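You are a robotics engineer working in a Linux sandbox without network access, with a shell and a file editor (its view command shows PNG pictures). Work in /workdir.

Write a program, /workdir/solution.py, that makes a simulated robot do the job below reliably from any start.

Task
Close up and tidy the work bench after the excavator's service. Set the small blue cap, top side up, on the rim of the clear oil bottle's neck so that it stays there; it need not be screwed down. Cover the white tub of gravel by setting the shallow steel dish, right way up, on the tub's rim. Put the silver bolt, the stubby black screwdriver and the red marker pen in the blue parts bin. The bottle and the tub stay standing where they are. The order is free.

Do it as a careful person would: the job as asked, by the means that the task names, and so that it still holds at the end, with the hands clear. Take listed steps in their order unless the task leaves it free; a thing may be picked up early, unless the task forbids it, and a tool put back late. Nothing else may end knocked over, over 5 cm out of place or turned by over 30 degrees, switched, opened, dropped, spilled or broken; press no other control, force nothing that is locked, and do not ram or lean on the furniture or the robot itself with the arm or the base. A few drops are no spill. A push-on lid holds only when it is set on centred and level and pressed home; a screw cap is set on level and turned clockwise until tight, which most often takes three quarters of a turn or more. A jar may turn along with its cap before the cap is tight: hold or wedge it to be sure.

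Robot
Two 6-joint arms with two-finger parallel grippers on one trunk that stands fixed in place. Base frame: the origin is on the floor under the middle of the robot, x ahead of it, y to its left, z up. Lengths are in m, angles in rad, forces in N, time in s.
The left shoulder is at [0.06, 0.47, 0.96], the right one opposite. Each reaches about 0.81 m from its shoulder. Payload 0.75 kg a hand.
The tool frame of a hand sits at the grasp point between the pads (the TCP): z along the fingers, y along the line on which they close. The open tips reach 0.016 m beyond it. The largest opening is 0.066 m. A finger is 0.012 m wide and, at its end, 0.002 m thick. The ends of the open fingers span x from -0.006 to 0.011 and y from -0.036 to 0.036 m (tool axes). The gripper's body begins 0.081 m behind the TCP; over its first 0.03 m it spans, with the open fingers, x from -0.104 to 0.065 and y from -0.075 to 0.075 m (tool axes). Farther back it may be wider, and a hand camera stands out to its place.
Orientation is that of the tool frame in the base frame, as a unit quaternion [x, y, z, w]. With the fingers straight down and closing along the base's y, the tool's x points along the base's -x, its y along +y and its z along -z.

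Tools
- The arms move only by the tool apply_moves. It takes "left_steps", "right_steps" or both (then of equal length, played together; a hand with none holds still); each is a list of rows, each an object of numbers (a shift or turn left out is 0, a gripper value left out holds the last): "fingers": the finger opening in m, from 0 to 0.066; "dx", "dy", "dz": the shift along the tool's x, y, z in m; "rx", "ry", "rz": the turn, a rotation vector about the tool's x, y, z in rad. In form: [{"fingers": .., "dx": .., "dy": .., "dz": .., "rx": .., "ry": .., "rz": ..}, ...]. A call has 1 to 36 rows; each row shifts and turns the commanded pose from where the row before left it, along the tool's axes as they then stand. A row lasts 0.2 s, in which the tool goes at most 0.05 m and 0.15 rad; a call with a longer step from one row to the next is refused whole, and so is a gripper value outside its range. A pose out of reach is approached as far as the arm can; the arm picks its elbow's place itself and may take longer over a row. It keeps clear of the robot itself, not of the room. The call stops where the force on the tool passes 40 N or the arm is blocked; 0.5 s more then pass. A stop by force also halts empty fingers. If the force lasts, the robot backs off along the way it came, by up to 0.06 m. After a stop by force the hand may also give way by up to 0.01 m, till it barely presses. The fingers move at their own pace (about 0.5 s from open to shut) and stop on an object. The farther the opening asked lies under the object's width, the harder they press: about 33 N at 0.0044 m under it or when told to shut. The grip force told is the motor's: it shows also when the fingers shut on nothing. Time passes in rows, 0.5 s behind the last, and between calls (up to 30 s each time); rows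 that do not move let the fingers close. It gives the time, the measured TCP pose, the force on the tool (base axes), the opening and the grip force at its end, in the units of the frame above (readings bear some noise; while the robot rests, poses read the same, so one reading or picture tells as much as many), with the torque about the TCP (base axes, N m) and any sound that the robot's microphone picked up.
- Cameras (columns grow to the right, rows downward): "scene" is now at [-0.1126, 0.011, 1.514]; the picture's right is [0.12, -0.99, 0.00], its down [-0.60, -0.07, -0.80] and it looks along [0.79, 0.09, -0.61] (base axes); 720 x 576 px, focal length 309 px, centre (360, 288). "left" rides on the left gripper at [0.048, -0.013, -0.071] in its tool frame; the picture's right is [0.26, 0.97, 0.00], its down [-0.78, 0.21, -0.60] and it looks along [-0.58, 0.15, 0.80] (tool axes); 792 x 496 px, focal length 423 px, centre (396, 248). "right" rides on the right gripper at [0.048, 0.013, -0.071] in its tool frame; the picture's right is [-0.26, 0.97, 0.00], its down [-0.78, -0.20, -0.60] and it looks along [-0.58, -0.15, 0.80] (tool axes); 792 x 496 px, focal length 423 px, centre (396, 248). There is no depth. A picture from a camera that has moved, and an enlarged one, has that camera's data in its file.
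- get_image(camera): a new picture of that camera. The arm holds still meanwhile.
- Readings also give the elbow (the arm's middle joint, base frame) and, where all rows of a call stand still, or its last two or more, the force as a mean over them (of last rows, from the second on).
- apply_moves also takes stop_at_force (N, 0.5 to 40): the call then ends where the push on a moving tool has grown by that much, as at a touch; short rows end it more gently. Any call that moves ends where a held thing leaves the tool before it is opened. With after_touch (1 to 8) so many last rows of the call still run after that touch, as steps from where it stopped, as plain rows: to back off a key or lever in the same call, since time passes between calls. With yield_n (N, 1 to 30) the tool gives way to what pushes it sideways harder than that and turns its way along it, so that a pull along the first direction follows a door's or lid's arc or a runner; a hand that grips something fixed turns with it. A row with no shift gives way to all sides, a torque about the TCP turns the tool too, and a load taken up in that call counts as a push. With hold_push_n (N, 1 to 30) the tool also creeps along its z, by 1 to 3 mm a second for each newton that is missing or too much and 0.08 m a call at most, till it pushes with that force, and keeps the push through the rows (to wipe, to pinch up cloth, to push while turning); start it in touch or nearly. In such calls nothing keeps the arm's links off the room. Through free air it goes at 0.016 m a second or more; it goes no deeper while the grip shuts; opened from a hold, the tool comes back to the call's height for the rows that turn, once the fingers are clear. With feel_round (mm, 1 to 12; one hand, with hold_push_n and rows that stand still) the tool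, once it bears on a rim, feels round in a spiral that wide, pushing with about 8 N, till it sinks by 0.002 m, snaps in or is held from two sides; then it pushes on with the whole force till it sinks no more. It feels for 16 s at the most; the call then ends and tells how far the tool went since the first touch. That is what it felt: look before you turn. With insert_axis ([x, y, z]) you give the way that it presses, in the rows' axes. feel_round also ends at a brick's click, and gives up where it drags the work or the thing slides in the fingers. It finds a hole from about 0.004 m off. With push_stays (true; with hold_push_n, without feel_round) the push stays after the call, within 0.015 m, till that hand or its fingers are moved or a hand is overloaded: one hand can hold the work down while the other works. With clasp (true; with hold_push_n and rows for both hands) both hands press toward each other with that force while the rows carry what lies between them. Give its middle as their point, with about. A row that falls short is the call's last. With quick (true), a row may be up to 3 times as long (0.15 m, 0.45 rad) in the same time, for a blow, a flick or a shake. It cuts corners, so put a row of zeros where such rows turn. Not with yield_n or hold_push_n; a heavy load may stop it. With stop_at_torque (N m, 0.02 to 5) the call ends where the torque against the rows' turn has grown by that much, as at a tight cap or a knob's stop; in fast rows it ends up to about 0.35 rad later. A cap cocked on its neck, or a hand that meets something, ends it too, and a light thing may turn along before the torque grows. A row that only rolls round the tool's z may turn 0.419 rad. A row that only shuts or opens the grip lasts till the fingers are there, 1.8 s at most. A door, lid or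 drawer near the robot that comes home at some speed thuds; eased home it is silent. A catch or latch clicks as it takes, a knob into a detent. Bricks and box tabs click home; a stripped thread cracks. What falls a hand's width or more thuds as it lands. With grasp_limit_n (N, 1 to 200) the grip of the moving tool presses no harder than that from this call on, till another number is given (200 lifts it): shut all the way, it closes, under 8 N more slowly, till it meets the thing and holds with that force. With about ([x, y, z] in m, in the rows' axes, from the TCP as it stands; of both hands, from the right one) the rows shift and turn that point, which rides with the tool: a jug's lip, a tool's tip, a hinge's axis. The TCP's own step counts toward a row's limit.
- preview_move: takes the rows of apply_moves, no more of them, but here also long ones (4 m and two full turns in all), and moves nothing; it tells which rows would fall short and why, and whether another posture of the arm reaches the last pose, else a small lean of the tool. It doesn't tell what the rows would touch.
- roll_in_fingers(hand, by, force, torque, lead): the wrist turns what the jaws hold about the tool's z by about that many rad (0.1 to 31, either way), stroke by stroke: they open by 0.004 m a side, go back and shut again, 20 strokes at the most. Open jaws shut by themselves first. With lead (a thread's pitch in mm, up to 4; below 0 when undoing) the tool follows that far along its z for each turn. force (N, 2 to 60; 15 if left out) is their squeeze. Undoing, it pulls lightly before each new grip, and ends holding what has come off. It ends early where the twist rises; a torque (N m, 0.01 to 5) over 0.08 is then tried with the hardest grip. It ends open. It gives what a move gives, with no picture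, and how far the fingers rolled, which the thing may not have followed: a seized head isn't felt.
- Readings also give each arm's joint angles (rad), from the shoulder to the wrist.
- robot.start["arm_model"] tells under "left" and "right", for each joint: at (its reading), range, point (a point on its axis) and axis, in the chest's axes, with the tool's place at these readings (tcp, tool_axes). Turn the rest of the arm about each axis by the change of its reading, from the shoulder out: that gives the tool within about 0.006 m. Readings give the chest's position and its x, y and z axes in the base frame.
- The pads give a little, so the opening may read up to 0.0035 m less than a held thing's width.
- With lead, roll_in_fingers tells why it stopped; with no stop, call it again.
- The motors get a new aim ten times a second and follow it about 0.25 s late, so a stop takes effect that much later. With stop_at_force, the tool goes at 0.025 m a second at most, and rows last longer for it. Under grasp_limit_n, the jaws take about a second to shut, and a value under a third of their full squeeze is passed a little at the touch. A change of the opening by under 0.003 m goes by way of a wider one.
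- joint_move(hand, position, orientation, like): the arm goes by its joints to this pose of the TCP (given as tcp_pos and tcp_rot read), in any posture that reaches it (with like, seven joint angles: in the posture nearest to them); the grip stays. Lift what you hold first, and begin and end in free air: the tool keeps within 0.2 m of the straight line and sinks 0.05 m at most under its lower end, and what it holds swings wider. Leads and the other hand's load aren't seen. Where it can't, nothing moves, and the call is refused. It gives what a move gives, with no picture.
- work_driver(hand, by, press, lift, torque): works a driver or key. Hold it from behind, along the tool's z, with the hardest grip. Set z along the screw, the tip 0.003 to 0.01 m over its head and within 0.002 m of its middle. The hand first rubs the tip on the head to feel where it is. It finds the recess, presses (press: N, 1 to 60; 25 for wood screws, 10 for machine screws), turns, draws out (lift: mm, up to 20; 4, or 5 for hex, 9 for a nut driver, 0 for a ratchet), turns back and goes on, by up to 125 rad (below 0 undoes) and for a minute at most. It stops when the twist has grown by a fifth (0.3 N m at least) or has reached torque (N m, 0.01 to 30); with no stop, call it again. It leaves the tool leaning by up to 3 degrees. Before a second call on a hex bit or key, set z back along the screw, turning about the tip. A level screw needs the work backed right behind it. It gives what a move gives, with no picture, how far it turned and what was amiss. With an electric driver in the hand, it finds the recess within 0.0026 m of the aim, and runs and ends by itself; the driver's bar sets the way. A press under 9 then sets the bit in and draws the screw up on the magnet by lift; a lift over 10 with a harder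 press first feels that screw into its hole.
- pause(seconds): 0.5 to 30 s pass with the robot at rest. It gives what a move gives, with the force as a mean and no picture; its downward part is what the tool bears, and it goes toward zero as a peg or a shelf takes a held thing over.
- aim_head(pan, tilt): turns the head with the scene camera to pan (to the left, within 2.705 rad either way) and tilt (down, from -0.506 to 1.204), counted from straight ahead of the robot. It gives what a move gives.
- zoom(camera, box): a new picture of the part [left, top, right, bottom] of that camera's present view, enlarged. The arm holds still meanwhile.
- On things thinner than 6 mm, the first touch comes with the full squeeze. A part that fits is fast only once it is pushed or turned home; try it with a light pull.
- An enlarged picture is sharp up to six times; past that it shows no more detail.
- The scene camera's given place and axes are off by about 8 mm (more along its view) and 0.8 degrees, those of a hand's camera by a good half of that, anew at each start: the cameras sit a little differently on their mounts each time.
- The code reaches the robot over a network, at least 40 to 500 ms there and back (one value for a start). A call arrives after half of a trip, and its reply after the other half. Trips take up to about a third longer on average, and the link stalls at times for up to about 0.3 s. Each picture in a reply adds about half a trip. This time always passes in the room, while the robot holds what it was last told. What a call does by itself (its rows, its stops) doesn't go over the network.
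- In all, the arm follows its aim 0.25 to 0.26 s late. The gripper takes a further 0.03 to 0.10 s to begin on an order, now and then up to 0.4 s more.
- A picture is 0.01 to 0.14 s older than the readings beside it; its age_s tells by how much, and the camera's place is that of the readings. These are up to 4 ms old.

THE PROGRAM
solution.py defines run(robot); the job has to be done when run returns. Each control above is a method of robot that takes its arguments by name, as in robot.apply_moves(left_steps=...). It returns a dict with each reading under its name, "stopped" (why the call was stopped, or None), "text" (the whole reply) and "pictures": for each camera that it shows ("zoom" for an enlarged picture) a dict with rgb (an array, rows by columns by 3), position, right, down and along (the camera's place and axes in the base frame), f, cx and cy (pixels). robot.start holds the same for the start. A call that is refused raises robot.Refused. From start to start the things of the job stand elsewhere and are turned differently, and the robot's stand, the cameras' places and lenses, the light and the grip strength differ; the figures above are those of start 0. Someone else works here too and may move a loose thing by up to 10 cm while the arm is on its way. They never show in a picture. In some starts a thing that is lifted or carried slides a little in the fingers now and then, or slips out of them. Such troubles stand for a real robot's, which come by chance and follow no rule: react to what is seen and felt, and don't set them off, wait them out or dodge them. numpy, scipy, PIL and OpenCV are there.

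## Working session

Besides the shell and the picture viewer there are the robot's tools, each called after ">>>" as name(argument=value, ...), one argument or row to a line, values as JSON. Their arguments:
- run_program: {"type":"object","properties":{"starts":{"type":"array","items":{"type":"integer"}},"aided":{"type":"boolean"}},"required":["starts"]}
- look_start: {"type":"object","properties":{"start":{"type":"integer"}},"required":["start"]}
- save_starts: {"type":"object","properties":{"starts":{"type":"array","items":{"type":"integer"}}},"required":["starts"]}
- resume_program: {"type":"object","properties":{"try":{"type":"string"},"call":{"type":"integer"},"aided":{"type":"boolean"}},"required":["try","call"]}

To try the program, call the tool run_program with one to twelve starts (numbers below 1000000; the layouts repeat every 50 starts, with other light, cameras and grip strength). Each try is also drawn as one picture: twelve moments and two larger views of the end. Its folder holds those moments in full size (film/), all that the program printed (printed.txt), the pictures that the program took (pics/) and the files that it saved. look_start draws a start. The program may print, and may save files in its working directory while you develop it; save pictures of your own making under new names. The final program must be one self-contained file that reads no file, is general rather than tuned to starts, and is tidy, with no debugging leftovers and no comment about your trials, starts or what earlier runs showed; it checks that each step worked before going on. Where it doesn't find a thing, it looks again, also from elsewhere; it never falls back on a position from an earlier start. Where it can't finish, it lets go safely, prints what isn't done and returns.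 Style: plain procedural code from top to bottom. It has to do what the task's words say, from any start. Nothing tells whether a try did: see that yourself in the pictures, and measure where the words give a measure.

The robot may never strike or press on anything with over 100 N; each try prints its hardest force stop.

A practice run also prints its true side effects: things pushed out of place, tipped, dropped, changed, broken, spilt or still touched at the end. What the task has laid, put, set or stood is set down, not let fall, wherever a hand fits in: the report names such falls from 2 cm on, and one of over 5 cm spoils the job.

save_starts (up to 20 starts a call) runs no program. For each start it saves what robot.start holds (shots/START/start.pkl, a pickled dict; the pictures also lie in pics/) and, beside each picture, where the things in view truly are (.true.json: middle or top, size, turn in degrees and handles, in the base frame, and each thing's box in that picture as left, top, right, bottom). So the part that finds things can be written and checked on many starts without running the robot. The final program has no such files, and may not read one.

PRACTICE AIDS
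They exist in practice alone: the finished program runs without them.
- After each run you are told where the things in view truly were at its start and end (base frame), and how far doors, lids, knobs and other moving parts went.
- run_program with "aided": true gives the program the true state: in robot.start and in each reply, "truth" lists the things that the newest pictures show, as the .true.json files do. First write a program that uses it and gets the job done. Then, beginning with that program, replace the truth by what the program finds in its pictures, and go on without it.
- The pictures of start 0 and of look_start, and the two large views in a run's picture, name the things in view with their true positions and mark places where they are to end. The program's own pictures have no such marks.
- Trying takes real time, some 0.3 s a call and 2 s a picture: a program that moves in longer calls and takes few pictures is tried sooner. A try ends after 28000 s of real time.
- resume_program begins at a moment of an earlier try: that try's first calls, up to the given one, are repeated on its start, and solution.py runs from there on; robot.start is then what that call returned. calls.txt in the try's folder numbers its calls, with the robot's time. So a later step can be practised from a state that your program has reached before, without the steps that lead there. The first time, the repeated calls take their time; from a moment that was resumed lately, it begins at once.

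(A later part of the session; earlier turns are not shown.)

```bash
cd /workdir/dev; cat parts/60_plan.py parts/70_move.py
```

```text
# ---------------------------------------------------------------- planning
# Grips and ways of setting down are each described by a few values in -1..1, which are then
# searched for the least strain.

def way_to_grip(width, room, depth, bite, span, pitch, roll, twist=np.eye(4), handicap=0.0):
    """A grip by the width between the pads, the free room at each pad, how far the tips may and should go
    below the line of contact, the range of places along the thing, and the largest pitch and roll.

    With a twist, the fingers come at an angle to the thing and turn it into line as they shut."""
    return SimpleNamespace(width=width, room=room, depth=depth, bite=bite, span=span, pitch=pitch, roll=roll,
                           twist=twist, handicap=handicap)


SKEWS = spin(Z, np.array([0.6, -0.6]))
GRIPS = {"cap": [way_to_grip(0.034, 0.008, 0.007, 0.007, (-4, 4), 0.85, 0.0)],
         "dish": [way_to_grip(0.004, 0.011, 0.012, 0.012, (-4, 4), 0.75, 0.0),
                  way_to_grip(0.004, 0.015, 0.012, 0.012, (-4, 4), 0.75, 0.0, spin(X, -0.4), 2.0)],
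         "marker": [way_to_grip(0.017, 0.006, 0.0075, 0.0075, (-0.045, 0.045), 0.8, 0.45)],
         "screwdriver": [way_to_grip(0.035, 0.005, 0.014, 0.012, (-0.034, -0.024), 0.8, 0.55)]
         + [way_to_grip(0.035, 0.013, 0.014, 0.012, (-0.03, -0.024), 0.8, 0.55, skew, 3.0) for skew in SKEWS],
         "bolt": [way_to_grip(0.0095, 0.005, 0.006, 0.006, (-0.008, 0.004), 0.8, 0.4),
                  way_to_grip(0.016, 0.005, 0.0075, 0.0075, (-0.026, -0.024), 0.8, 0.4, handicap=1.0),
                  way_to_grip(0.058, 0.004, 0.0055, 0.0055, None, 0.8, 0.0, handicap=0.5)]
         + [way_to_grip(0.0095, 0.011, 0.006, 0.006, (-0.004, 0.004), 0.8, 0.4, skew, 2.0) for skew in SKEWS],
         "bin": [way_to_grip(0.003, 0.011, 0.009, 0.009, (-0.149, 0.149), 0.8, 0.1)]}
BACK_OFF = 0.028
BIN_DRAW = 0.036
# Random values are raised to these powers, so that most first guesses are nearly level and low.
BIAS = np.array([1, 1, 3, 1, 1, 1, 1, 3, 3, 3])


def open_gap(grip):
    return min(grip.width + 2 * grip.room, FULL_GAP)


def grip_pose(name, grip, values):
    """From four values: the open tool's pose in the thing's frame, the thing's pose in the shut tool, and strains."""
    low, high = grip.span or (0, 0)
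    place = low + (high - low) * (values[:, 0] + 1) / 2
    pitch, roll = values[:, 1] * grip.pitch, values[:, 2] * grip.roll
    if name == "cap":
        contact = spin(Z, place) @ shift(z=0.01)
    elif name == "dish":
        contact = spin(Z, place) @ shift(y=DISH_RADIUS - 0.002, z=DISH_HEIGHT) @ spin(X, -DISH_FLARE) @ shift(z=-0.011)
    elif name == "bin":
        wall = np.round(place / 0.1)
        across = np.where(wall == 0, *BIN_HALF) - 0.002
        contact = spin(Z, (wall + 1) * np.pi / 2) @ shift(0.8 * (place - 0.1 * wall), across, BIN_HEIGHT - 0.006)
    else:
        contact = shift(x=place) @ spin(Y, -np.arcsin(resting(name)[0, 2])) @ spin(Z, 0.0 if grip.span else np.pi / 2)
    bite = (grip.depth - (open_gap(grip) / 2 + 0.002) * np.abs(np.sin(roll))) / np.cos(roll)
    beyond = (np.minimum(bite, grip.bite) - 0.006 * np.abs(np.sin(pitch))) / np.cos(pitch)
    tool = (spin(X, roll) @ spin(Y, pitch) @ DOWN @ spin(Z, np.pi * (values[:, 3] > 0))
            @ shift(x=-PAD_MIDDLE, z=beyond - TIP))
    terms = [np.maximum(1 - (bite - 0.002) / (min(grip.depth, 0.009) - 0.002), 0), 0.5 * np.abs(values[:, 1]),
             np.abs(place) / 0.07 * (name == "marker")]
    return contact @ grip.twist @ tool, np.linalg.inv(contact @ tool), np.stack(terms, -1)


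def backed_off(tool, distance=BACK_OFF):
    """The tool pose drawn back as nearly upward as open fingers can go past what lies between them."""
    upward = np.array([0, 0, 1]) - tool[..., :3, Y] * tool[..., 2:3, Y]
    return shift(*np.moveaxis(upward * distance / length(upward)[..., None], -1, 0)) @ tool


def visit_strains(world, arm, name, grip, tools, held=None, ignore=()):
    """The strains of being at these tool poses with open fingers, and of backing off from there.

    Backing off need not be exact, so it may take more reach, the more so once the thing is in hand."""
    terms = strains(world, arm, tools, open_gap(grip), None if held is None else name, held, (name, *ignore))
    leaving = strains(world, arm, backed_off(tools), open_gap(grip), ignore=(name, *ignore))
    terms[:, :4] = np.maximum(terms[:, :4], leaving - [0.4 if arm.load else 0.1, 0, 0, 0])
    sideways = ramp((tools @ arm.mount)[:, 2, Z], -0.7, 0.2)
    # The dish droops in the fingers and is hard to lift with a stretched arm, so it is kept nearer.
    far_dish = ramp(length(wrist_offset(arm.hand, tools)), 0.545, 0.575) * (name == "dish")
    return np.column_stack([terms, sideways, *[far_dish] * 5])


def tipped_onto(name, grip, held, pose, floor, values):
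    """A pose tipped and rolled by two values and brought down until the thing or a finger touches the floor."""
    pose = pose @ spin(Y, 0.6 * values[:, 0]) @ spin(X, 0.9 * values[:, 1])
    points = carried(pose, HULLS[name]), carried(pose @ np.linalg.inv(held), hand_points(open_gap(grip)))
    return shift(z=floor - np.hstack(points)[..., Z].min(-1)) @ pose


def fall_strains(world, name, pose):
    fall = np.maximum(pose[:, 2, 3] - laid_down(world, name, pose)[:, 2, 3], 0)
    return [np.sqrt(fall / 0.038)] * 5 + [ramp(fall, 0.011, 0.019)] * 2 + [np.maximum(fall / 0.02 - 0.9, 0)]


def set_down_pose(world, arm, name, grip, held, site, values):
    """The thing's pose when it is let go at a site, and the strains of that, from six values."""
    turned = spin(Z, 1.2 * np.pi * values[:, 0])
    if site in SEAT_HEIGHT:
        pose, terms = seat_of(world, site) @ turned, []
    elif site == "bench":
        area = world.free_area
        places = (area.min_bound + area.max_bound + values[:, 1:3] * (area.max_bound - area.min_bound)) / 2
        pose = shift(*places.T, BENCH) @ turned @ resting(name)
        outside = carried(pose, HULLS[name])[..., :2] @ area.equations[:, :2].T + area.equations[:, 2]
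        terms = [np.maximum(1 + outside.max((1, 2)) / 0.01, 0), 2.0 * over_bin(world, pose)]
        if name in RESTING:
            pose = tipped_onto(name, grip, held, pose, BENCH, values[:, 3:5] * [1, 0.3])
            terms += fall_strains(world, name, pose)
    else:
        pose = world.things["bin"] @ shift(*(values[:, 1:3] * (BIN_HALF - 0.02)).T) @ turned
        floor = BENCH + BIN_FLOOR + 0.002 + 0.04 * np.abs(values[:, 5])
        pose = tipped_onto(name, grip, held, pose, floor, values[:, 3:5])
        room = room_to_lie(world, name, laid_down(world, name, pose))
        terms = fall_strains(world, name, pose) + [ramp(-room, -0.008, 0.004)] * 4
    ignore = [site] if site in SEAT_HEIGHT else []
    visit = visit_strains(world, arm, name, grip, pose @ np.linalg.inv(held), held, ignore)
    return pose, np.column_stack([visit, *terms])


def optimise(terms_of, values, random, rounds, crowd=100):
    """Differential evolution from these first values; gives the best values, their cost and worst strain."""
    costs = cost_of(terms_of(values))
    best = np.argsort(costs)[:crowd]
    values, costs = values[best], costs[best]
    for _ in range(rounds):
        leader = values[np.argsort(costs)[random.integers(crowd // 5, size=crowd)]]
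        a, b = values[random.integers(crowd, size=(2, crowd))]
        trial = values + random.uniform(0.2, 0.9, (crowd, 1)) * (leader - values + a - b)
        trial = np.where(random.random(values.shape) < 0.85, np.clip(trial, -1, 1), values)
        trial_costs = cost_of(terms_of(trial))
        better = trial_costs < costs
        values[better], costs[better] = trial[better], trial_costs[better]
    best = values[[costs.argmin()]]
    return best, costs.min(), terms_of(best).max()


def scattered(world, values, count):
    return np.clip(values + world.random.normal(0, 0.03, (count, values.size)) * (np.arange(count) > 0)[:, None], -1, 1)


def easiest_grip(world, arm, name, grip, poses):
    """The tool's pose in the thing's frame that is easiest with the thing in all these poses, and its worst strain."""
    def terms_of(values):
        tool, _, terms = grip_pose(name, grip, values)
        visits = [visit_strains(world, arm, name, grip, pose @ tool, ignore=bases_under(world, name)) for pose in poses]
        return np.hstack([terms, *visits])

    values, _, worst = optimise(terms_of, world.random.uniform(-1, 1, (600, 4)), world.random, 20)
    return grip_pose(name, grip, values)[0][0], worst


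def plan_legs(world, name, legs):
    """The first leg of the easiest way to move a thing by these legs, each an arm, a grip and a site."""
    def terms_of(values):
        pose, terms = world.things[name], []
        for (arm, grip, site), part in zip(legs, np.split(values, len(legs), 1)):
            tool, held, grip_terms = grip_pose(name, grip, part[:, :4])
            terms += [grip_terms, visit_strains(world, arm, name, grip, pose @ tool, ignore=bases_under(world, name))]
            pose, end_terms = set_down_pose(world, arm, name, grip, held, site, part[:, 4:])
            pose, terms = laid_down(world, name, pose), terms + [end_terms]
        return np.hstack(terms)

    first = world.random.uniform(-1, 1, (1500, 10 * len(legs))) ** np.tile(BIAS, len(legs))
    if len(legs) == 1 and name in world.second_legs:
        first[:30] = scattered(world, world.second_legs[name], 30)
    values, cost, worst = optimise(terms_of, first, world.random, 70 * len(legs))
    arm, grip, site = legs[0]
    tool, held, _ = grip_pose(name, grip, values[:, :4])
    cost += grip.handicap + 2 * (len(legs) - 1) + 3 * world.failures.count((name, legs[-1][0].hand))
    return SimpleNamespace(name=name, legs=legs, arm=arm, grip=grip, site=site, tool=tool[0], held=held[0],
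                           ending=values[:, 4:10], rest=values[:, 10:], cost=cost,
                           worst=worst, limit=max(worst, 1.03) + 0.12)


def plan_move(world, name, limit):
    """A plan that takes a thing to its goal or, if that is too hard, to a better place on the bench."""
    goal, plans = GOALS[name], []
    finishers = [arm for arm in world.arms.values()
                 if length(world.things[goal][:2, 3] - SHOULDER[arm.hand][:2]) < 0.84]
    for grip, by_bench in product(GRIPS[name], (False, True)):
        starters = [arm for arm in world.arms.values()
                    if easiest_grip(world, arm, name, grip, [world.things[name]])[1] < limit + 0.05]
        for first, last in product(starters, finishers):
            if by_bench:
                plans.append(plan_legs(world, name, [(first, grip, "bench"), (last, GRIPS[name][0], goal)]))
            elif first is last:
                plans += [plan_legs(world, name, [(first, grip, goal)]) for _ in range(2)]
        if any(plan.worst < 1.03 and plan.cost < 5 + grip.handicap for plan in plans):
            break
    else:
        plans += [plan_legs(world, name, plan.legs) for plan in sorted(plans, key=lambda plan: plan.cost)[:3] * 2]
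    best = min((plan for plan in plans if plan.worst < limit), key=lambda plan: plan.cost, default=None)
    if best and best.site == "bench":
        world.second_legs[name] = best.rest
    return best


def plan_draw(world, name, limit):
    """A plan that draws the bin a little toward the nearer arm, if this thing can then be put in it."""
    start, grip = world.things["bin"], GRIPS["bin"][0]
    arm = world.arms[min(HANDS, key=lambda hand: length(start[:3, 3] - SHOULDER[hand]))]
    toward = SHOULDER[arm.hand] - start[:3, 3]
    headings = np.arctan2(toward[Y], toward[X]) + np.array([0, 0.4, -0.4, 0.8, -0.8])
    draws = shift(BIN_DRAW * np.cos(headings), BIN_DRAW * np.sin(headings))
    around = [other for other in world.things if other != "bin" and not in_bin(world, other)]
    points = np.vstack([carried(world.things[other], HULLS[other]) for other in around])
    others = [other for other in world.things if other != "bin"]
    free = clearance(world, carried(np.linalg.inv(draws), points), others, np.zeros(len(draws), bool)) > 0.008
    if not free.any():
        return None
    draw = draws[free][0]
    imagined = SimpleNamespace(**{**vars(world), "things": dict(world.things), "second_legs": {}})
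    settle_on(imagined, "bin", draw @ start)
    tool, worst = easiest_grip(world, arm, "bin", grip, [start, draw @ start])
    if worst > limit or not plan_move(imagined, name, limit):
        return None
    return SimpleNamespace(name="bin", arm=arm, grip=grip, site="bench", tool=tool, draw=draw, limit=limit + 0.12)


def adapt_ending(world, plan):
    """Plan the setting down anew for how things lie now, keeping near the old plan if that can be."""
    arm, old = plan.arm, plan.ending

    def terms_of(values):
        terms = set_down_pose(world, arm, plan.name, plan.grip, arm.load_pose, plan.site, values)[1]
        return np.c_[terms, np.minimum(np.abs(values - old) / 0.15, 1) * 0.7]

    plan.ending, _, worst = optimise(terms_of, scattered(world, old, 200), world.random, 15)
    if worst > plan.limit - 0.05:
        plan.ending, _, worst = optimise(terms_of, world.random.uniform(-1, 1, (1500, 6)) ** BIAS[4:], world.random, 60)
    if worst > plan.limit:
        raise Setback(f"the {plan.name} cannot be set down there with this grip")
    return set_down_pose(world, arm, plan.name, plan.grip, arm.load_pose, plan.site, plan.ending)[0][0]


# ---------------------------------------------------------------- getting about

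PARK = np.array([0.0, -0.14, 1.39, 0.0, 1.9, 0.0])
MIRROR = {"left": np.ones(6), "right": np.array([-1, 1, 1, -1, 1, -1])}
# Postures of the left arm, all high above the things, that show the bench from many sides.
SURVEY = np.array([PARK,
                   [-0.1, 0.38, 0.8, -0.8, 1.92, -0.63],
                   [-0.5, 0.24, 1.03, 0.55, 1.35, -2.5],
                   [-0.78, -0.38, 1.62, 0.32, 1.42, 0.12],
                   [-0.95, 0.38, 0.8, 0.8, 2.04, 1.98],
                   [-0.5, 0.27, 0.99, -0.35, 1.22, 2.15],
                   [0.05, 0.05, 1.3, -0.6, 1.35, 2.75]])
CLIMB_STEP = 0.014
SIDESTEPS = lattice(*[(0, -1, 1)] * 5).reshape(-1, 5)


def lowest_point(arm, tool):
    points = hand_points(arm.gap)
    if arm.load:
        points = np.vstack([points, carried(arm.load_pose, HULLS[arm.load])])
    return carried(tool, points)[..., Z].min(-1)


def climb(world, arm, poses, level, ignore):
    """Extend a list of tool poses upward to this level, leaning and sidestepping where that helps."""
    turns = nudge(np.c_[np.zeros((len(SIDESTEPS), 3)), 0.07 * SIDESTEPS[:, 2:]])
    while lowest_point(arm, poses[-1]) < level and len(poses) < 30:
        options = turns @ poses[-1]
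        options[:, :3, 3] = poses[-1][:3, 3] + np.c_[0.008 * SIDESTEPS[:, :2], np.full(len(SIDESTEPS), CLIMB_STEP)]
        terms = strains(world, arm, options, arm.gap, arm.load, arm.load_pose, ignore, 0.03)
        poses.append(options[np.argmin(cost_of(terms) + 0.03 * np.abs(SIDESTEPS).sum(1))])


def through(arm, poses):
    return [joints for start, end in zip(poses, poses[1:]) for joints in straight(arm, start, end)]


def rise(world, arm, height, ignore=()):
    poses = [tool_now(arm)]
    climb(world, arm, poses, lowest_point(arm, poses[0]) + height, ignore)
    follow(world, arm, through(arm, poses), 0.07)


def joint_line(start, end):
    return np.linspace(start, end, int(np.abs(end - start).max() / 0.03) + 2)[1:]


def apart(one, other):
    """About how far the parts of the hand are from each other in two tool poses."""
    step = step_between(one, other)
    return length(step[..., :3]) + 0.08 * length(step[..., 3:])


def route(world, arm, goal, ignore=()):
    """Joint readings that lead up from here, across at the lowest safe level and down to the goal."""
    up, down = [tool_now(arm)], [goal]
    lowest = min(max(lowest_point(arm, up[0]), lowest_point(arm, goal)), BENCH + BIN_HEIGHT + 0.04)
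    for level in np.arange(lowest - CLIMB_STEP, BENCH + 0.3, CLIMB_STEP):
        climb(world, arm, up, level, ignore)
        climb(world, arm, down, level, ignore)
        across = joint_line(*joints_for(arm, np.array([up[-1], down[-1]])))
        tools = true_tool(arm, across)
        terms = strains(world, arm, tools, arm.gap, arm.load, arm.load_pose, room=0.04)
        floor = np.clip(level - 0.04, BENCH + 0.02, BENCH + 0.15)
        clear = terms[:, 2:].max() < 0.5 and lowest_point(arm, tools).min() > floor
        if clear or apart(up[-1], down[-1]) < 0.03:
            return np.array([*through(arm, up), *across, *through(arm, down[::-1])])
    raise Setback(f"the {arm.hand} arm has no free way")


def park(world, arm):
    if np.abs(arm.joints - PARK).max() > 0.1:
        follow(world, arm, route(world, arm, true_tool(arm, PARK)), 0.2)


def tour(world, postures):
    """Pictures from both hands in these postures, headed by one of the whole bench from the head."""
    views = []
    for arm in world.arms.values():
        for joints in postures * MIRROR[arm.hand]:
            follow(world, arm, joint_line(arm.joints, joints), 0.22)
            views.append(hand_view(world, arm))
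        follow(world, arm, joint_line(arm.joints, PARK), 0.22)
    return [bench_view(world)] + views


def survey(world):
    """Picture the bench from many sides, and calibrate cameras and arms."""
    arms = list(world.arms.values())
    world.robot.aim_head(pan=0.0, tilt=0.76)
    for arm in arms:
        follow(world, arm, joint_line(arm.joints, PARK), 0.2)
        set_fingers(world, arm, FULL_GAP)
    scene, *views = tour(world, SURVEY)
    world.bench_map, world.bench = bench_pattern(scene, MAP_GRID)[0], bench_colour(scene)
    for reach in (45, 6):
        for view in views:
            register(world, view, reach)
        if not all(arm.sightings for arm in arms):
            raise Setback("the hand cameras could not be matched to the bench")
        calibrate(world, arms, with_scene=True)
    scene.pose = scene_camera(world)
    for view in views:
        view.pose = hand_camera(view.arm, view.joints)
    for arm in arms:
        arm.bench = np.median([bench_colour(view) for view in views if view.arm is arm], 0)
    return [scene] + views
```

```bash
cd /workdir/dev; cat parts/10_geometry.py parts/20_arm.py parts/30_calib.py
```

```text
# ---------------------------------------------------------------- geometry

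def shift(x=0.0, y=0.0, z=0.0):
    offset = np.stack(np.broadcast_arrays(x, y, z), -1)
    pose = np.tile(np.eye(4), offset.shape[:-1] + (1, 1))
    pose[..., :3, 3] = offset
    return pose


def spin(axis, angle):
    i, j = (axis + 1) % 3, (axis + 2) % 3
    pose = np.tile(np.eye(4), np.shape(angle) + (1, 1))
    pose[..., i, i] = pose[..., j, j] = np.cos(angle)
    pose[..., j, i] = np.sin(angle)
    pose[..., i, j] = -np.sin(angle)
    return pose


def make_pose(position, rotation):
    pose = shift(*np.moveaxis(np.asarray(position, float), -1, 0))
    pose[..., :3, :3] = rotation.as_matrix()
    return pose


def nudge(step):
    """The pose that shifts by step[:3] and turns by the rotation vector step[3:]."""
    step = np.asarray(step, float)
    return make_pose(step[..., :3], Rotation.from_rotvec(step[..., 3:]))


def step_between(start, end):
    """The inverse of nudge: what leads from one pose to the other, in the first one's axes."""
    change = np.linalg.inv(start) @ end
    return np.concatenate([change[..., :3, 3], Rotation.from_matrix(change[..., :3, :3]).as_rotvec()], -1)


def carried(pose, points):
    return points @ np.swapaxes(pose[..., :3, :3], -1, -2) + pose[..., None, :3, 3]


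def length(vectors):
    return np.sqrt(np.sum(np.square(vectors), -1))


def lattice(*axes):
    return np.stack(np.meshgrid(*axes, indexing="ij"), -1)


def project(view, points):
    local = (points - view.pose[:3, 3]) @ view.pose[:3, :3]
    return view.centre + view.f * local[..., :2] / np.maximum(local[..., 2:], 1e-4)


def sight(view, pixels):
    """The directions of pixels in the camera's own axes."""
    slope = (pixels - view.centre) / view.f
    return np.concatenate([slope, np.ones_like(slope[..., :1])], -1)


def meet_level(camera, directions, height):
    """Where lines of sight from a camera pose meet the level plane at this height."""
    origin = camera[..., None, :3, 3]
    along = carried(camera, directions) - origin
    return origin + along * (height - origin[..., 2:]) / np.minimum(along[..., 2:], -1e-3)


def sample(image, pixels):
    """An image's values at a list or a table of pixels; zero outside it."""
    pixels = np.clip(pixels, -9, 9999).astype(np.float32)
    if pixels.ndim == 2:
        return ndimage.map_coordinates(image, pixels.T[::-1], order=1)
    return cv2.remap(image, pixels[..., 0], pixels[..., 1], cv2.INTER_LINEAR)


def in_frame(view, pixels, margin=2):
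    size = np.array(view.rgb.shape[1::-1])
    return np.all((pixels > margin) & (pixels < size - 1 - margin), -1)


# ---------------------------------------------------------------- the arms

SHOULDER = {"left": (0.06, 0.47, 0.96), "right": (0.06, -0.47, 0.96)}
UPPER_ARM, FOREARM, WRIST_TO_TCP = 0.30585, 0.300, 0.1997
JOINT_LOW = np.array([-1.6, -1.2, 0.0, -2.0, 0.3, -2.92])
JOINT_HIGH = np.array([1.6, 1.36, 2.6, 2.0, 2.1, 2.92])
LEAST_BEND, STRETCHED = 0.32, 0.9
DOWN = spin(Y, np.pi)
FULL_GAP = 0.066
JOINT_SAG = np.array([0, 0.01, 0.005, 0, 0, 0])


def arm_frames(hand, joints):
    """The poses of the elbow, the wrist and the tool."""
    waist, shoulder, elbow, twist, bend, roll = np.moveaxis(joints, -1, 0)
    upper = shift(*SHOULDER[hand]) @ spin(Z, waist) @ spin(Y, shoulder) @ shift(z=UPPER_ARM)
    fore = upper @ spin(Y, elbow) @ shift(z=FOREARM)
    return upper, fore, fore @ spin(Z, twist) @ spin(Y, bend) @ spin(Z, roll) @ shift(z=WRIST_TO_TCP)


def wrist_offset(hand, tool):
    return tool[..., :3, 3] - WRIST_TO_TCP * tool[..., :3, Z] - SHOULDER[hand]


def arm_joints(hand, tool, least_bend=0.0):
    """The joint angles, elbow up, that bring the tool to this pose or as near as they can."""
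    wrist = wrist_offset(hand, tool)
    cosine = (length(wrist) ** 2 - UPPER_ARM ** 2 - FOREARM ** 2) / (2 * UPPER_ARM * FOREARM)
    elbow = np.arccos(np.clip(cosine, -1, np.cos(least_bend)))
    shoulder = (np.arctan2(length(wrist[..., :2]), wrist[..., Z])
                - np.arctan2(FOREARM * np.sin(elbow), UPPER_ARM + FOREARM * np.cos(elbow)))
    waist = np.arctan2(wrist[..., Y], wrist[..., X])
    rest = spin(Y, -shoulder - elbow) @ spin(Z, -waist) @ tool
    return np.stack([waist, shoulder, elbow, np.arctan2(rest[..., 1, 2], rest[..., 0, 2]),
                     np.arccos(np.clip(rest[..., 2, 2], -1, 1)),
                     np.arctan2(rest[..., 2, 1], -rest[..., 2, 0])], -1)


def true_tool(arm, joints):
    """Where the tool really is at these joint readings, by the arm's calibrated errors."""
    return shift(*arm.error[6:9]) @ arm_frames(arm.hand, joints + arm.error[:6])[2]


def joints_for(arm, tool):
    """The joint readings at which the tool really is at this pose. The elbow is never stretched out."""
    return arm_joints(arm.hand, shift(*-arm.error[6:9]) @ tool, LEAST_BEND) - arm.error[:6]


def tool_now(arm):
    return true_tool(arm, arm.joints)


def read_tool(reply, hand):
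    return make_pose(reply[hand + "_tcp_pos"], Rotation.from_quat(reply[hand + "_tcp_rot"]))


def new_arm(hand, start):
    tool = read_tool(start, hand)
    joints = arm_joints(hand, tool)
    return SimpleNamespace(hand=hand, joints=joints, command=joints, reading=tool,
                           reading_error=np.zeros(6), reading_checks=0.3 * np.eye(6, 7),
                           gap=start[hand + "_finger_gap"], error=np.zeros(15), sightings=[],
                           mount=np.linalg.inv(tool) @ new_view(start["pictures"][hand]).pose,
                           bench=None, load=None, load_pose=None)


def play(world, arm, rows):
    """Send rows to one arm and take in the readings."""
    try:
        reply = world.robot.apply_moves(**{arm.hand + "_steps": rows})
    except world.robot.Refused as refusal:
        raise Setback(f"a move of the {arm.hand} arm was refused: {refusal}") from refusal
    arm.reading = read_tool(reply, arm.hand)
    arm.joints = arm_joints(arm.hand, shift(*arm.reading_error[:3]) @ arm.reading @ shift(*arm.reading_error[3:]))
    arm.gap = reply[arm.hand + "_finger_gap"]
    if reply["stopped"]:
        arm.command = arm.joints
        raise Setback(f"the {arm.hand} arm was stopped: {reply['stopped']}")


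def slack(joints):
    """How far friction lets each joint trail its command; at the shoulder this grows with the reach."""
    reach = UPPER_ARM * np.sin(joints[1]) + FOREARM * np.sin(joints[1] + joints[2])
    return np.array([2, 2 + 34 * reach, 6, 2, 2, 2]) / 1000


def rows_along(hand, commands, speed):
    """Evenly paced rows for apply_moves that lead through these joint commands."""
    tools = arm_frames(hand, commands)[2]
    steps = step_between(tools[:-1], tools[1:])
    sizes = [length(steps[:, :3]), 0.35 * length(steps[:, 3:]), 0.3 * length(np.diff(commands, axis=0))]
    travel = np.r_[0, np.cumsum(np.max(sizes, 0) + 1e-9)]
    count = int(travel[-1] / (0.2 * speed)) + 1
    shares = np.ones(count) if count < 4 else np.r_[0.3, 0.7, np.ones(count - 2), 0.7, 0.3]
    marks = np.r_[0, np.cumsum(shares)] * travel[-1] / count
    tools = arm_frames(hand, np.stack([np.interp(marks, travel, column) for column in commands.T], -1))[2]
    return [dict(zip(("dx", "dy", "dz", "rx", "ry", "rz"), step))
            for step in step_between(tools[:-1], tools[1:]).tolist()]


def drive(world, arm, path, speed):
    """Move through these joint readings, leading each joint by its slack in its way of turning."""
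    commands, heading = [arm.command], np.zeros(6)
    turned_at = farthest = arm.joints
    for joints in path:
        turning = (np.abs(joints - farthest) > 0.001) & (np.sign(joints - farthest) != heading)
        heading = np.where(turning, np.sign(joints - farthest), heading)
        turned_at = np.where(turning, farthest, turned_at)
        farthest = np.where((joints - farthest) * heading > 0, joints, farthest)
        commands.append(np.where(heading == 0, arm.command, joints - JOINT_SAG + heading * slack(joints)))
    rows = rows_along(arm.hand, np.array(commands), speed)
    for first in range(0, len(rows), 36):
        play(world, arm, rows[first:first + 36])
    # Moves are relative, so the command that the robot really holds is inferred from the readings.
    lead, limit = commands[-1] + JOINT_SAG - arm.joints, slack(arm.joints)
    sliding = (arm.joints - turned_at) * heading > 0.003
    lead = np.where(sliding, 0.25 * lead + 0.75 * heading * limit, np.clip(lead, -limit, limit))
    arm.command = arm.joints - JOINT_SAG + lead


def follow(world, arm, path, speed, restarts=5):
    """Drive along a path. While a stretched arm lifts, friction alone can read as a force; then it goes on."""
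    path = np.array(path)
    try:
        drive(world, arm, path, speed)
    except Setback as setback:
        reached = length(path - arm.joints).argmin()
        shoulder = path[max(reached - 2, 0):reached + 3, 1]
        if not (restarts and "force" in str(setback) and shoulder[-1] < shoulder[0] and arm.joints[2] < STRETCHED):
            raise
        follow(world, arm, path[reached:], speed, restarts - 1)


def straight(arm, start, end):
    """The joint readings along a straight line between two tool poses."""
    step = step_between(start, end)
    count = int(max(length(step[:3]) / 0.006, length(step[3:]) / 0.04)) + 1
    return joints_for(arm, start @ nudge(np.linspace(0, 1, count + 1)[1:, None] * step))


def move_straight(world, arm, tool, speed=0.05):
    follow(world, arm, straight(arm, tool_now(arm), tool), speed)


def settle(world, arm, tool, within):
    """Bring the tool to a pose close by and correct it until the readings agree, but never force it."""
    corrected = 0.0
    for moves in range(6):
        miss = step_between(tool_now(arm), tool)
        if corrected > 0.008 or (length(miss[:3]) < within * (1 + moves / 8) and length(miss[3:]) < 0.03):
            return
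        corrected += length(miss[:3]) * (moves > 0)
        move_straight(world, arm, tool)


def set_fingers(world, arm, gap):
    play(world, arm, [{"fingers": float(gap)}])


# ---------------------------------------------------------------- cameras and calibration
# The given places of the cameras and the arms' readings are off by up to centimetres. The cloudy
# pattern of the bench top is matched between the scene camera and the hand cameras, and those
# errors are solved for.

MAP_STEP = 0.0015
MAP_GRID = lattice(np.arange(0.15, 0.95, MAP_STEP), np.arange(-0.85, 0.85, MAP_STEP), BENCH)[:, :, 0]
PATCH = 12
MATCHES_KEPT = 48
SCENE_SPREAD = np.repeat([0.008, 0.014], 3)
# An arm's errors: six joint offsets, the shift of its base, the shift and turn of its camera.
ARM_SPREAD = np.r_[0.012, 0.006, 0.006, np.repeat([0.035, 0.005], 3), 0.003, 0.003, 0.008, np.full(3, 0.006)]


def new_view(picture):
    axes = np.array([picture["right"], picture["down"], picture["along"]], float).T
    return SimpleNamespace(rgb=picture["rgb"], f=picture["f"], arm=None, bench=None,
                           centre=np.array([picture["cx"], picture["cy"]]) - 0.5,
                           pose=make_pose(picture["position"], Rotation.from_matrix(axes)))


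def scene_camera(world):
    return world.scene_given @ nudge(world.scene_error)


def hand_camera(arm, joints):
    return true_tool(arm, joints) @ arm.mount @ nudge(arm.error[9:])


def shows_bench(view, points):
    near = length(points - view.pose[:3, 3]) < 3.5 * (view.pose[2, 3] - BENCH)
    return near & in_frame(view, project(view, points))


def bench_pattern(view, grid):
    """The fine pattern of the bare bench top at the grid's points, and where the view shows it."""
    bare = shows_bench(view, grid)
    blur = max(0.4 * view.f * MAP_STEP / np.median(length(grid[bare] - view.pose[:3, 3])), 0.3)
    colour = np.log(sample(cv2.GaussianBlur(view.rgb.astype(np.float32), (0, 0), blur), project(view, grid)) + 5)
    light = colour.mean(-1)
    slope = np.hypot(*np.gradient(cv2.GaussianBlur(light, (0, 0), 1.0)))
    bare &= (light > np.log(50)) & (light < np.log(250)) & (slope < 0.02)
    bare &= np.abs(colour[..., 2] - colour[..., 0] - 0.1) < 0.35
    bare = cv2.erode(bare.astype(np.float32), np.ones((5, 5)))

    def local_mean(values, size):
        return cv2.GaussianBlur(values * bare, (0, 0), size) / (cv2.GaussianBlur(bare, (0, 0), size) + 1e-6)

    pattern = (local_mean(light, 0.8) - local_mean(light, 3)) * bare
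    return pattern / (np.sqrt(local_mean(pattern ** 2, 5)) + 1e-3), bare


def peak_offset(before, peak, after):
    return 0.5 * (before - after) / np.minimum(before - 2 * peak + after, -1e-9)


def mapped_to_bench(world, points):
    """The map is drawn by the scene camera's given pose; this is where its points really lie."""
    return meet_level(scene_camera(world), carried(np.linalg.inv(world.scene_given), points), BENCH)


def match_bench(world, view, reach):
    """Lines of sight of a hand view, each with the point of the bench map that it shows."""
    shown = np.argwhere(shows_bench(view, mapped_to_bench(world, MAP_GRID[::8, ::8]))) * 8
    if len(shown) < 60:
        return None
    low, high = shown.min(0), shown.max(0)
    grid = mapped_to_bench(world, MAP_GRID[low[0]:high[0] + 1, low[1]:high[1] + 1])
    pattern, bare = bench_pattern(view, grid)
    bench_map = np.pad(world.bench_map, reach)[low[0]:, low[1]:]
    stride = int(np.clip(np.sqrt(bare.sum() / 350), 5, 20))
    cover = cv2.blur(bare, (2 * PATCH, 2 * PATCH))[PATCH:-PATCH:stride, PATCH:-PATCH:stride]
    cells, found = [], []
    for i, j in np.argwhere(cover > 0.65) * stride:
        patch = pattern[i:i + 2 * PATCH, j:j + 2 * PATCH]
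        area = bench_map[i:i + 2 * (PATCH + reach), j:j + 2 * (PATCH + reach)]
        match = cv2.matchTemplate(area, patch, cv2.TM_CCORR) / (np.sum(patch ** 2) + 1e-6)
        a, b = np.unravel_index(match.argmax(), match.shape)
        if match[a, b] > 0.3 and 0 < min(a, b) and max(a, b) < 2 * reach:
            cells.append((i + PATCH, j + PATCH))
            found.append((i + PATCH - reach + a + peak_offset(*match[a - 1:a + 2, b]),
                          j + PATCH - reach + b + peak_offset(*match[a, b - 1:b + 2])))
    if len(cells) < 20:
        return None
    cells, found = np.array(cells), np.array(found)
    agree = np.flatnonzero(cv2.findHomography(cells.astype(float), found, cv2.RANSAC, 1.5, maxIters=5000)[1])
    if len(agree) < max(20, (0.5 if reach < PATCH else 0.12) * len(cells)):
        return None
    kept = agree[np.linspace(0, len(agree) - 1, MATCHES_KEPT).astype(int)]
    return SimpleNamespace(joints=view.joints, weight=min(np.sqrt(len(agree)) * stride / 140, 1),
                           directions=sight(view, project(view, grid[tuple(cells[kept].T)])),
                           points=MAP_GRID[low[0], low[1], :2] + found[kept] * MAP_STEP)


def calibrate(world, arms, with_scene=False):
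    """Fit the errors of these arms, and maybe of the scene camera, to all bench matches so far."""
    data = [{key: np.array([vars(seen)[key] for seen in arm.sightings])
             for key in ("joints", "directions", "points", "weight")} for arm in arms]
    spread = np.concatenate([ARM_SPREAD] * len(arms) + [SCENE_SPREAD] * with_scene)

    def misfit(scaled):
        errors = scaled * spread
        if with_scene:
            world.scene_error = errors[-6:]
        parts = [scaled]
        for index, (arm, seen) in enumerate(zip(arms, data)):
            arm.error = errors[15 * index:15 * index + 15]
            points = meet_level(hand_camera(arm, seen["joints"]), seen["directions"], BENCH)
            mapped = meet_level(world.scene_given, carried(np.linalg.inv(scene_camera(world)), points), BENCH)
            miss = (mapped[..., :2] - seen["points"]) / 0.001
            tamed = miss / (1 + length(miss)[..., None] ** 2) ** 0.25
            parts.append((tamed * seen["weight"][:, None, None]).ravel())
        return np.concatenate(parts)

    start = np.concatenate([arm.error for arm in arms] + [world.scene_error] * with_scene)
    misfit(least_squares(misfit, start / spread, ftol=1e-4, max_nfev=25).x)


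def register(world, view, reach):
    """Match a hand view to the bench map and refine its arm's calibration by it."""
    view.pose = hand_camera(view.arm, view.joints)
    seen = match_bench(world, view, reach)
    if seen is not None:
        view.arm.sightings = [old for old in view.arm.sightings if old.joints is not view.joints] + [seen]
        calibrate(world, [view.arm])
        view.pose = hand_camera(view.arm, view.joints)


def bench_colour(view, usual=None):
    """The logarithm of the bench top's colour in this view. A camera's tint stays, its exposure varies."""
    points = MAP_GRID[100:400:4, 150:-150:4]
    colours = np.log(sample(view.rgb, project(view, points))[shows_bench(view, points)] + 8.0)
    if usual is None:
        return np.median(colours[(np.ptp(colours, axis=1) < 0.45) & (colours.mean(1) > 4.2)], 0)
    excess = colours - usual
    excess = excess[(np.ptp(excess, axis=1) < 0.07) & (excess.mean(1) > -0.5)]
    return usual + (np.median(excess) if len(excess) > 100 else 0)


def arm_states(world):
    return {hand: (arm.joints, arm.gap) for hand, arm in world.arms.items()}


def check_reading(arm, tool):
    """Fit the offsets, one in base axes and one in tool axes, by which readings differ from the pictures' data."""
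    check = np.c_[np.eye(3), arm.reading[:3, :3], tool[:3, 3] - arm.reading[:3, 3]]
    arm.reading_checks = np.vstack([arm.reading_checks, check])
    arm.reading_error = np.linalg.lstsq(arm.reading_checks[:, :6], arm.reading_checks[:, 6], rcond=None)[0]


def hand_view(world, arm):
    view = new_view(world.robot.get_image(camera=arm.hand)["pictures"][arm.hand])
    tool = view.pose @ np.linalg.inv(arm.mount)
    check_reading(arm, tool)
    view.joints = arm.joints = arm_joints(arm.hand, tool)
    view.arm, view.postures, view.pose = arm, arm_states(world), hand_camera(arm, view.joints)
    return view


def scene_view(world, box):
    view = new_view(world.robot.zoom(camera="scene", box=[float(side) for side in box])["pictures"]["zoom"])
    if world.scene_given is None:
        world.scene_given = view.pose
    view.postures, view.pose = arm_states(world), scene_camera(world)
    return view


def scene_close_up(world, points):
    """The scene camera's picture, enlarged as far as it still shows all these points."""
    whole = new_view(world.robot.start["pictures"]["scene"])
    whole.pose, size = scene_camera(world), np.array(whole.rgb.shape[1::-1])
    pixels = project(whole, points)
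    half = size / 2 * np.clip(np.max(np.ptp(pixels, axis=0) / size), 1 / 6, 1)
    middle = np.clip((pixels.min(0) + pixels.max(0)) / 2, half, size - half)
    return scene_view(world, np.r_[middle - half, middle + half])


def bench_view(world):
    """The whole bench from the scene camera, put together from six enlarged pictures."""
    rows, columns = world.robot.start["pictures"]["scene"]["rgb"].shape[:2]
    width, height = columns / 3, rows / 3
    tiles = [[scene_view(world, (i * width, (j + 0.5) * height, (i + 1) * width, (j + 1.5) * height))
              for i in range(3)] for j in range(2)]
    view = tiles[0][0]
    view.rgb = np.vstack([np.hstack([tile.rgb for tile in row]) for row in tiles])
    return view
```

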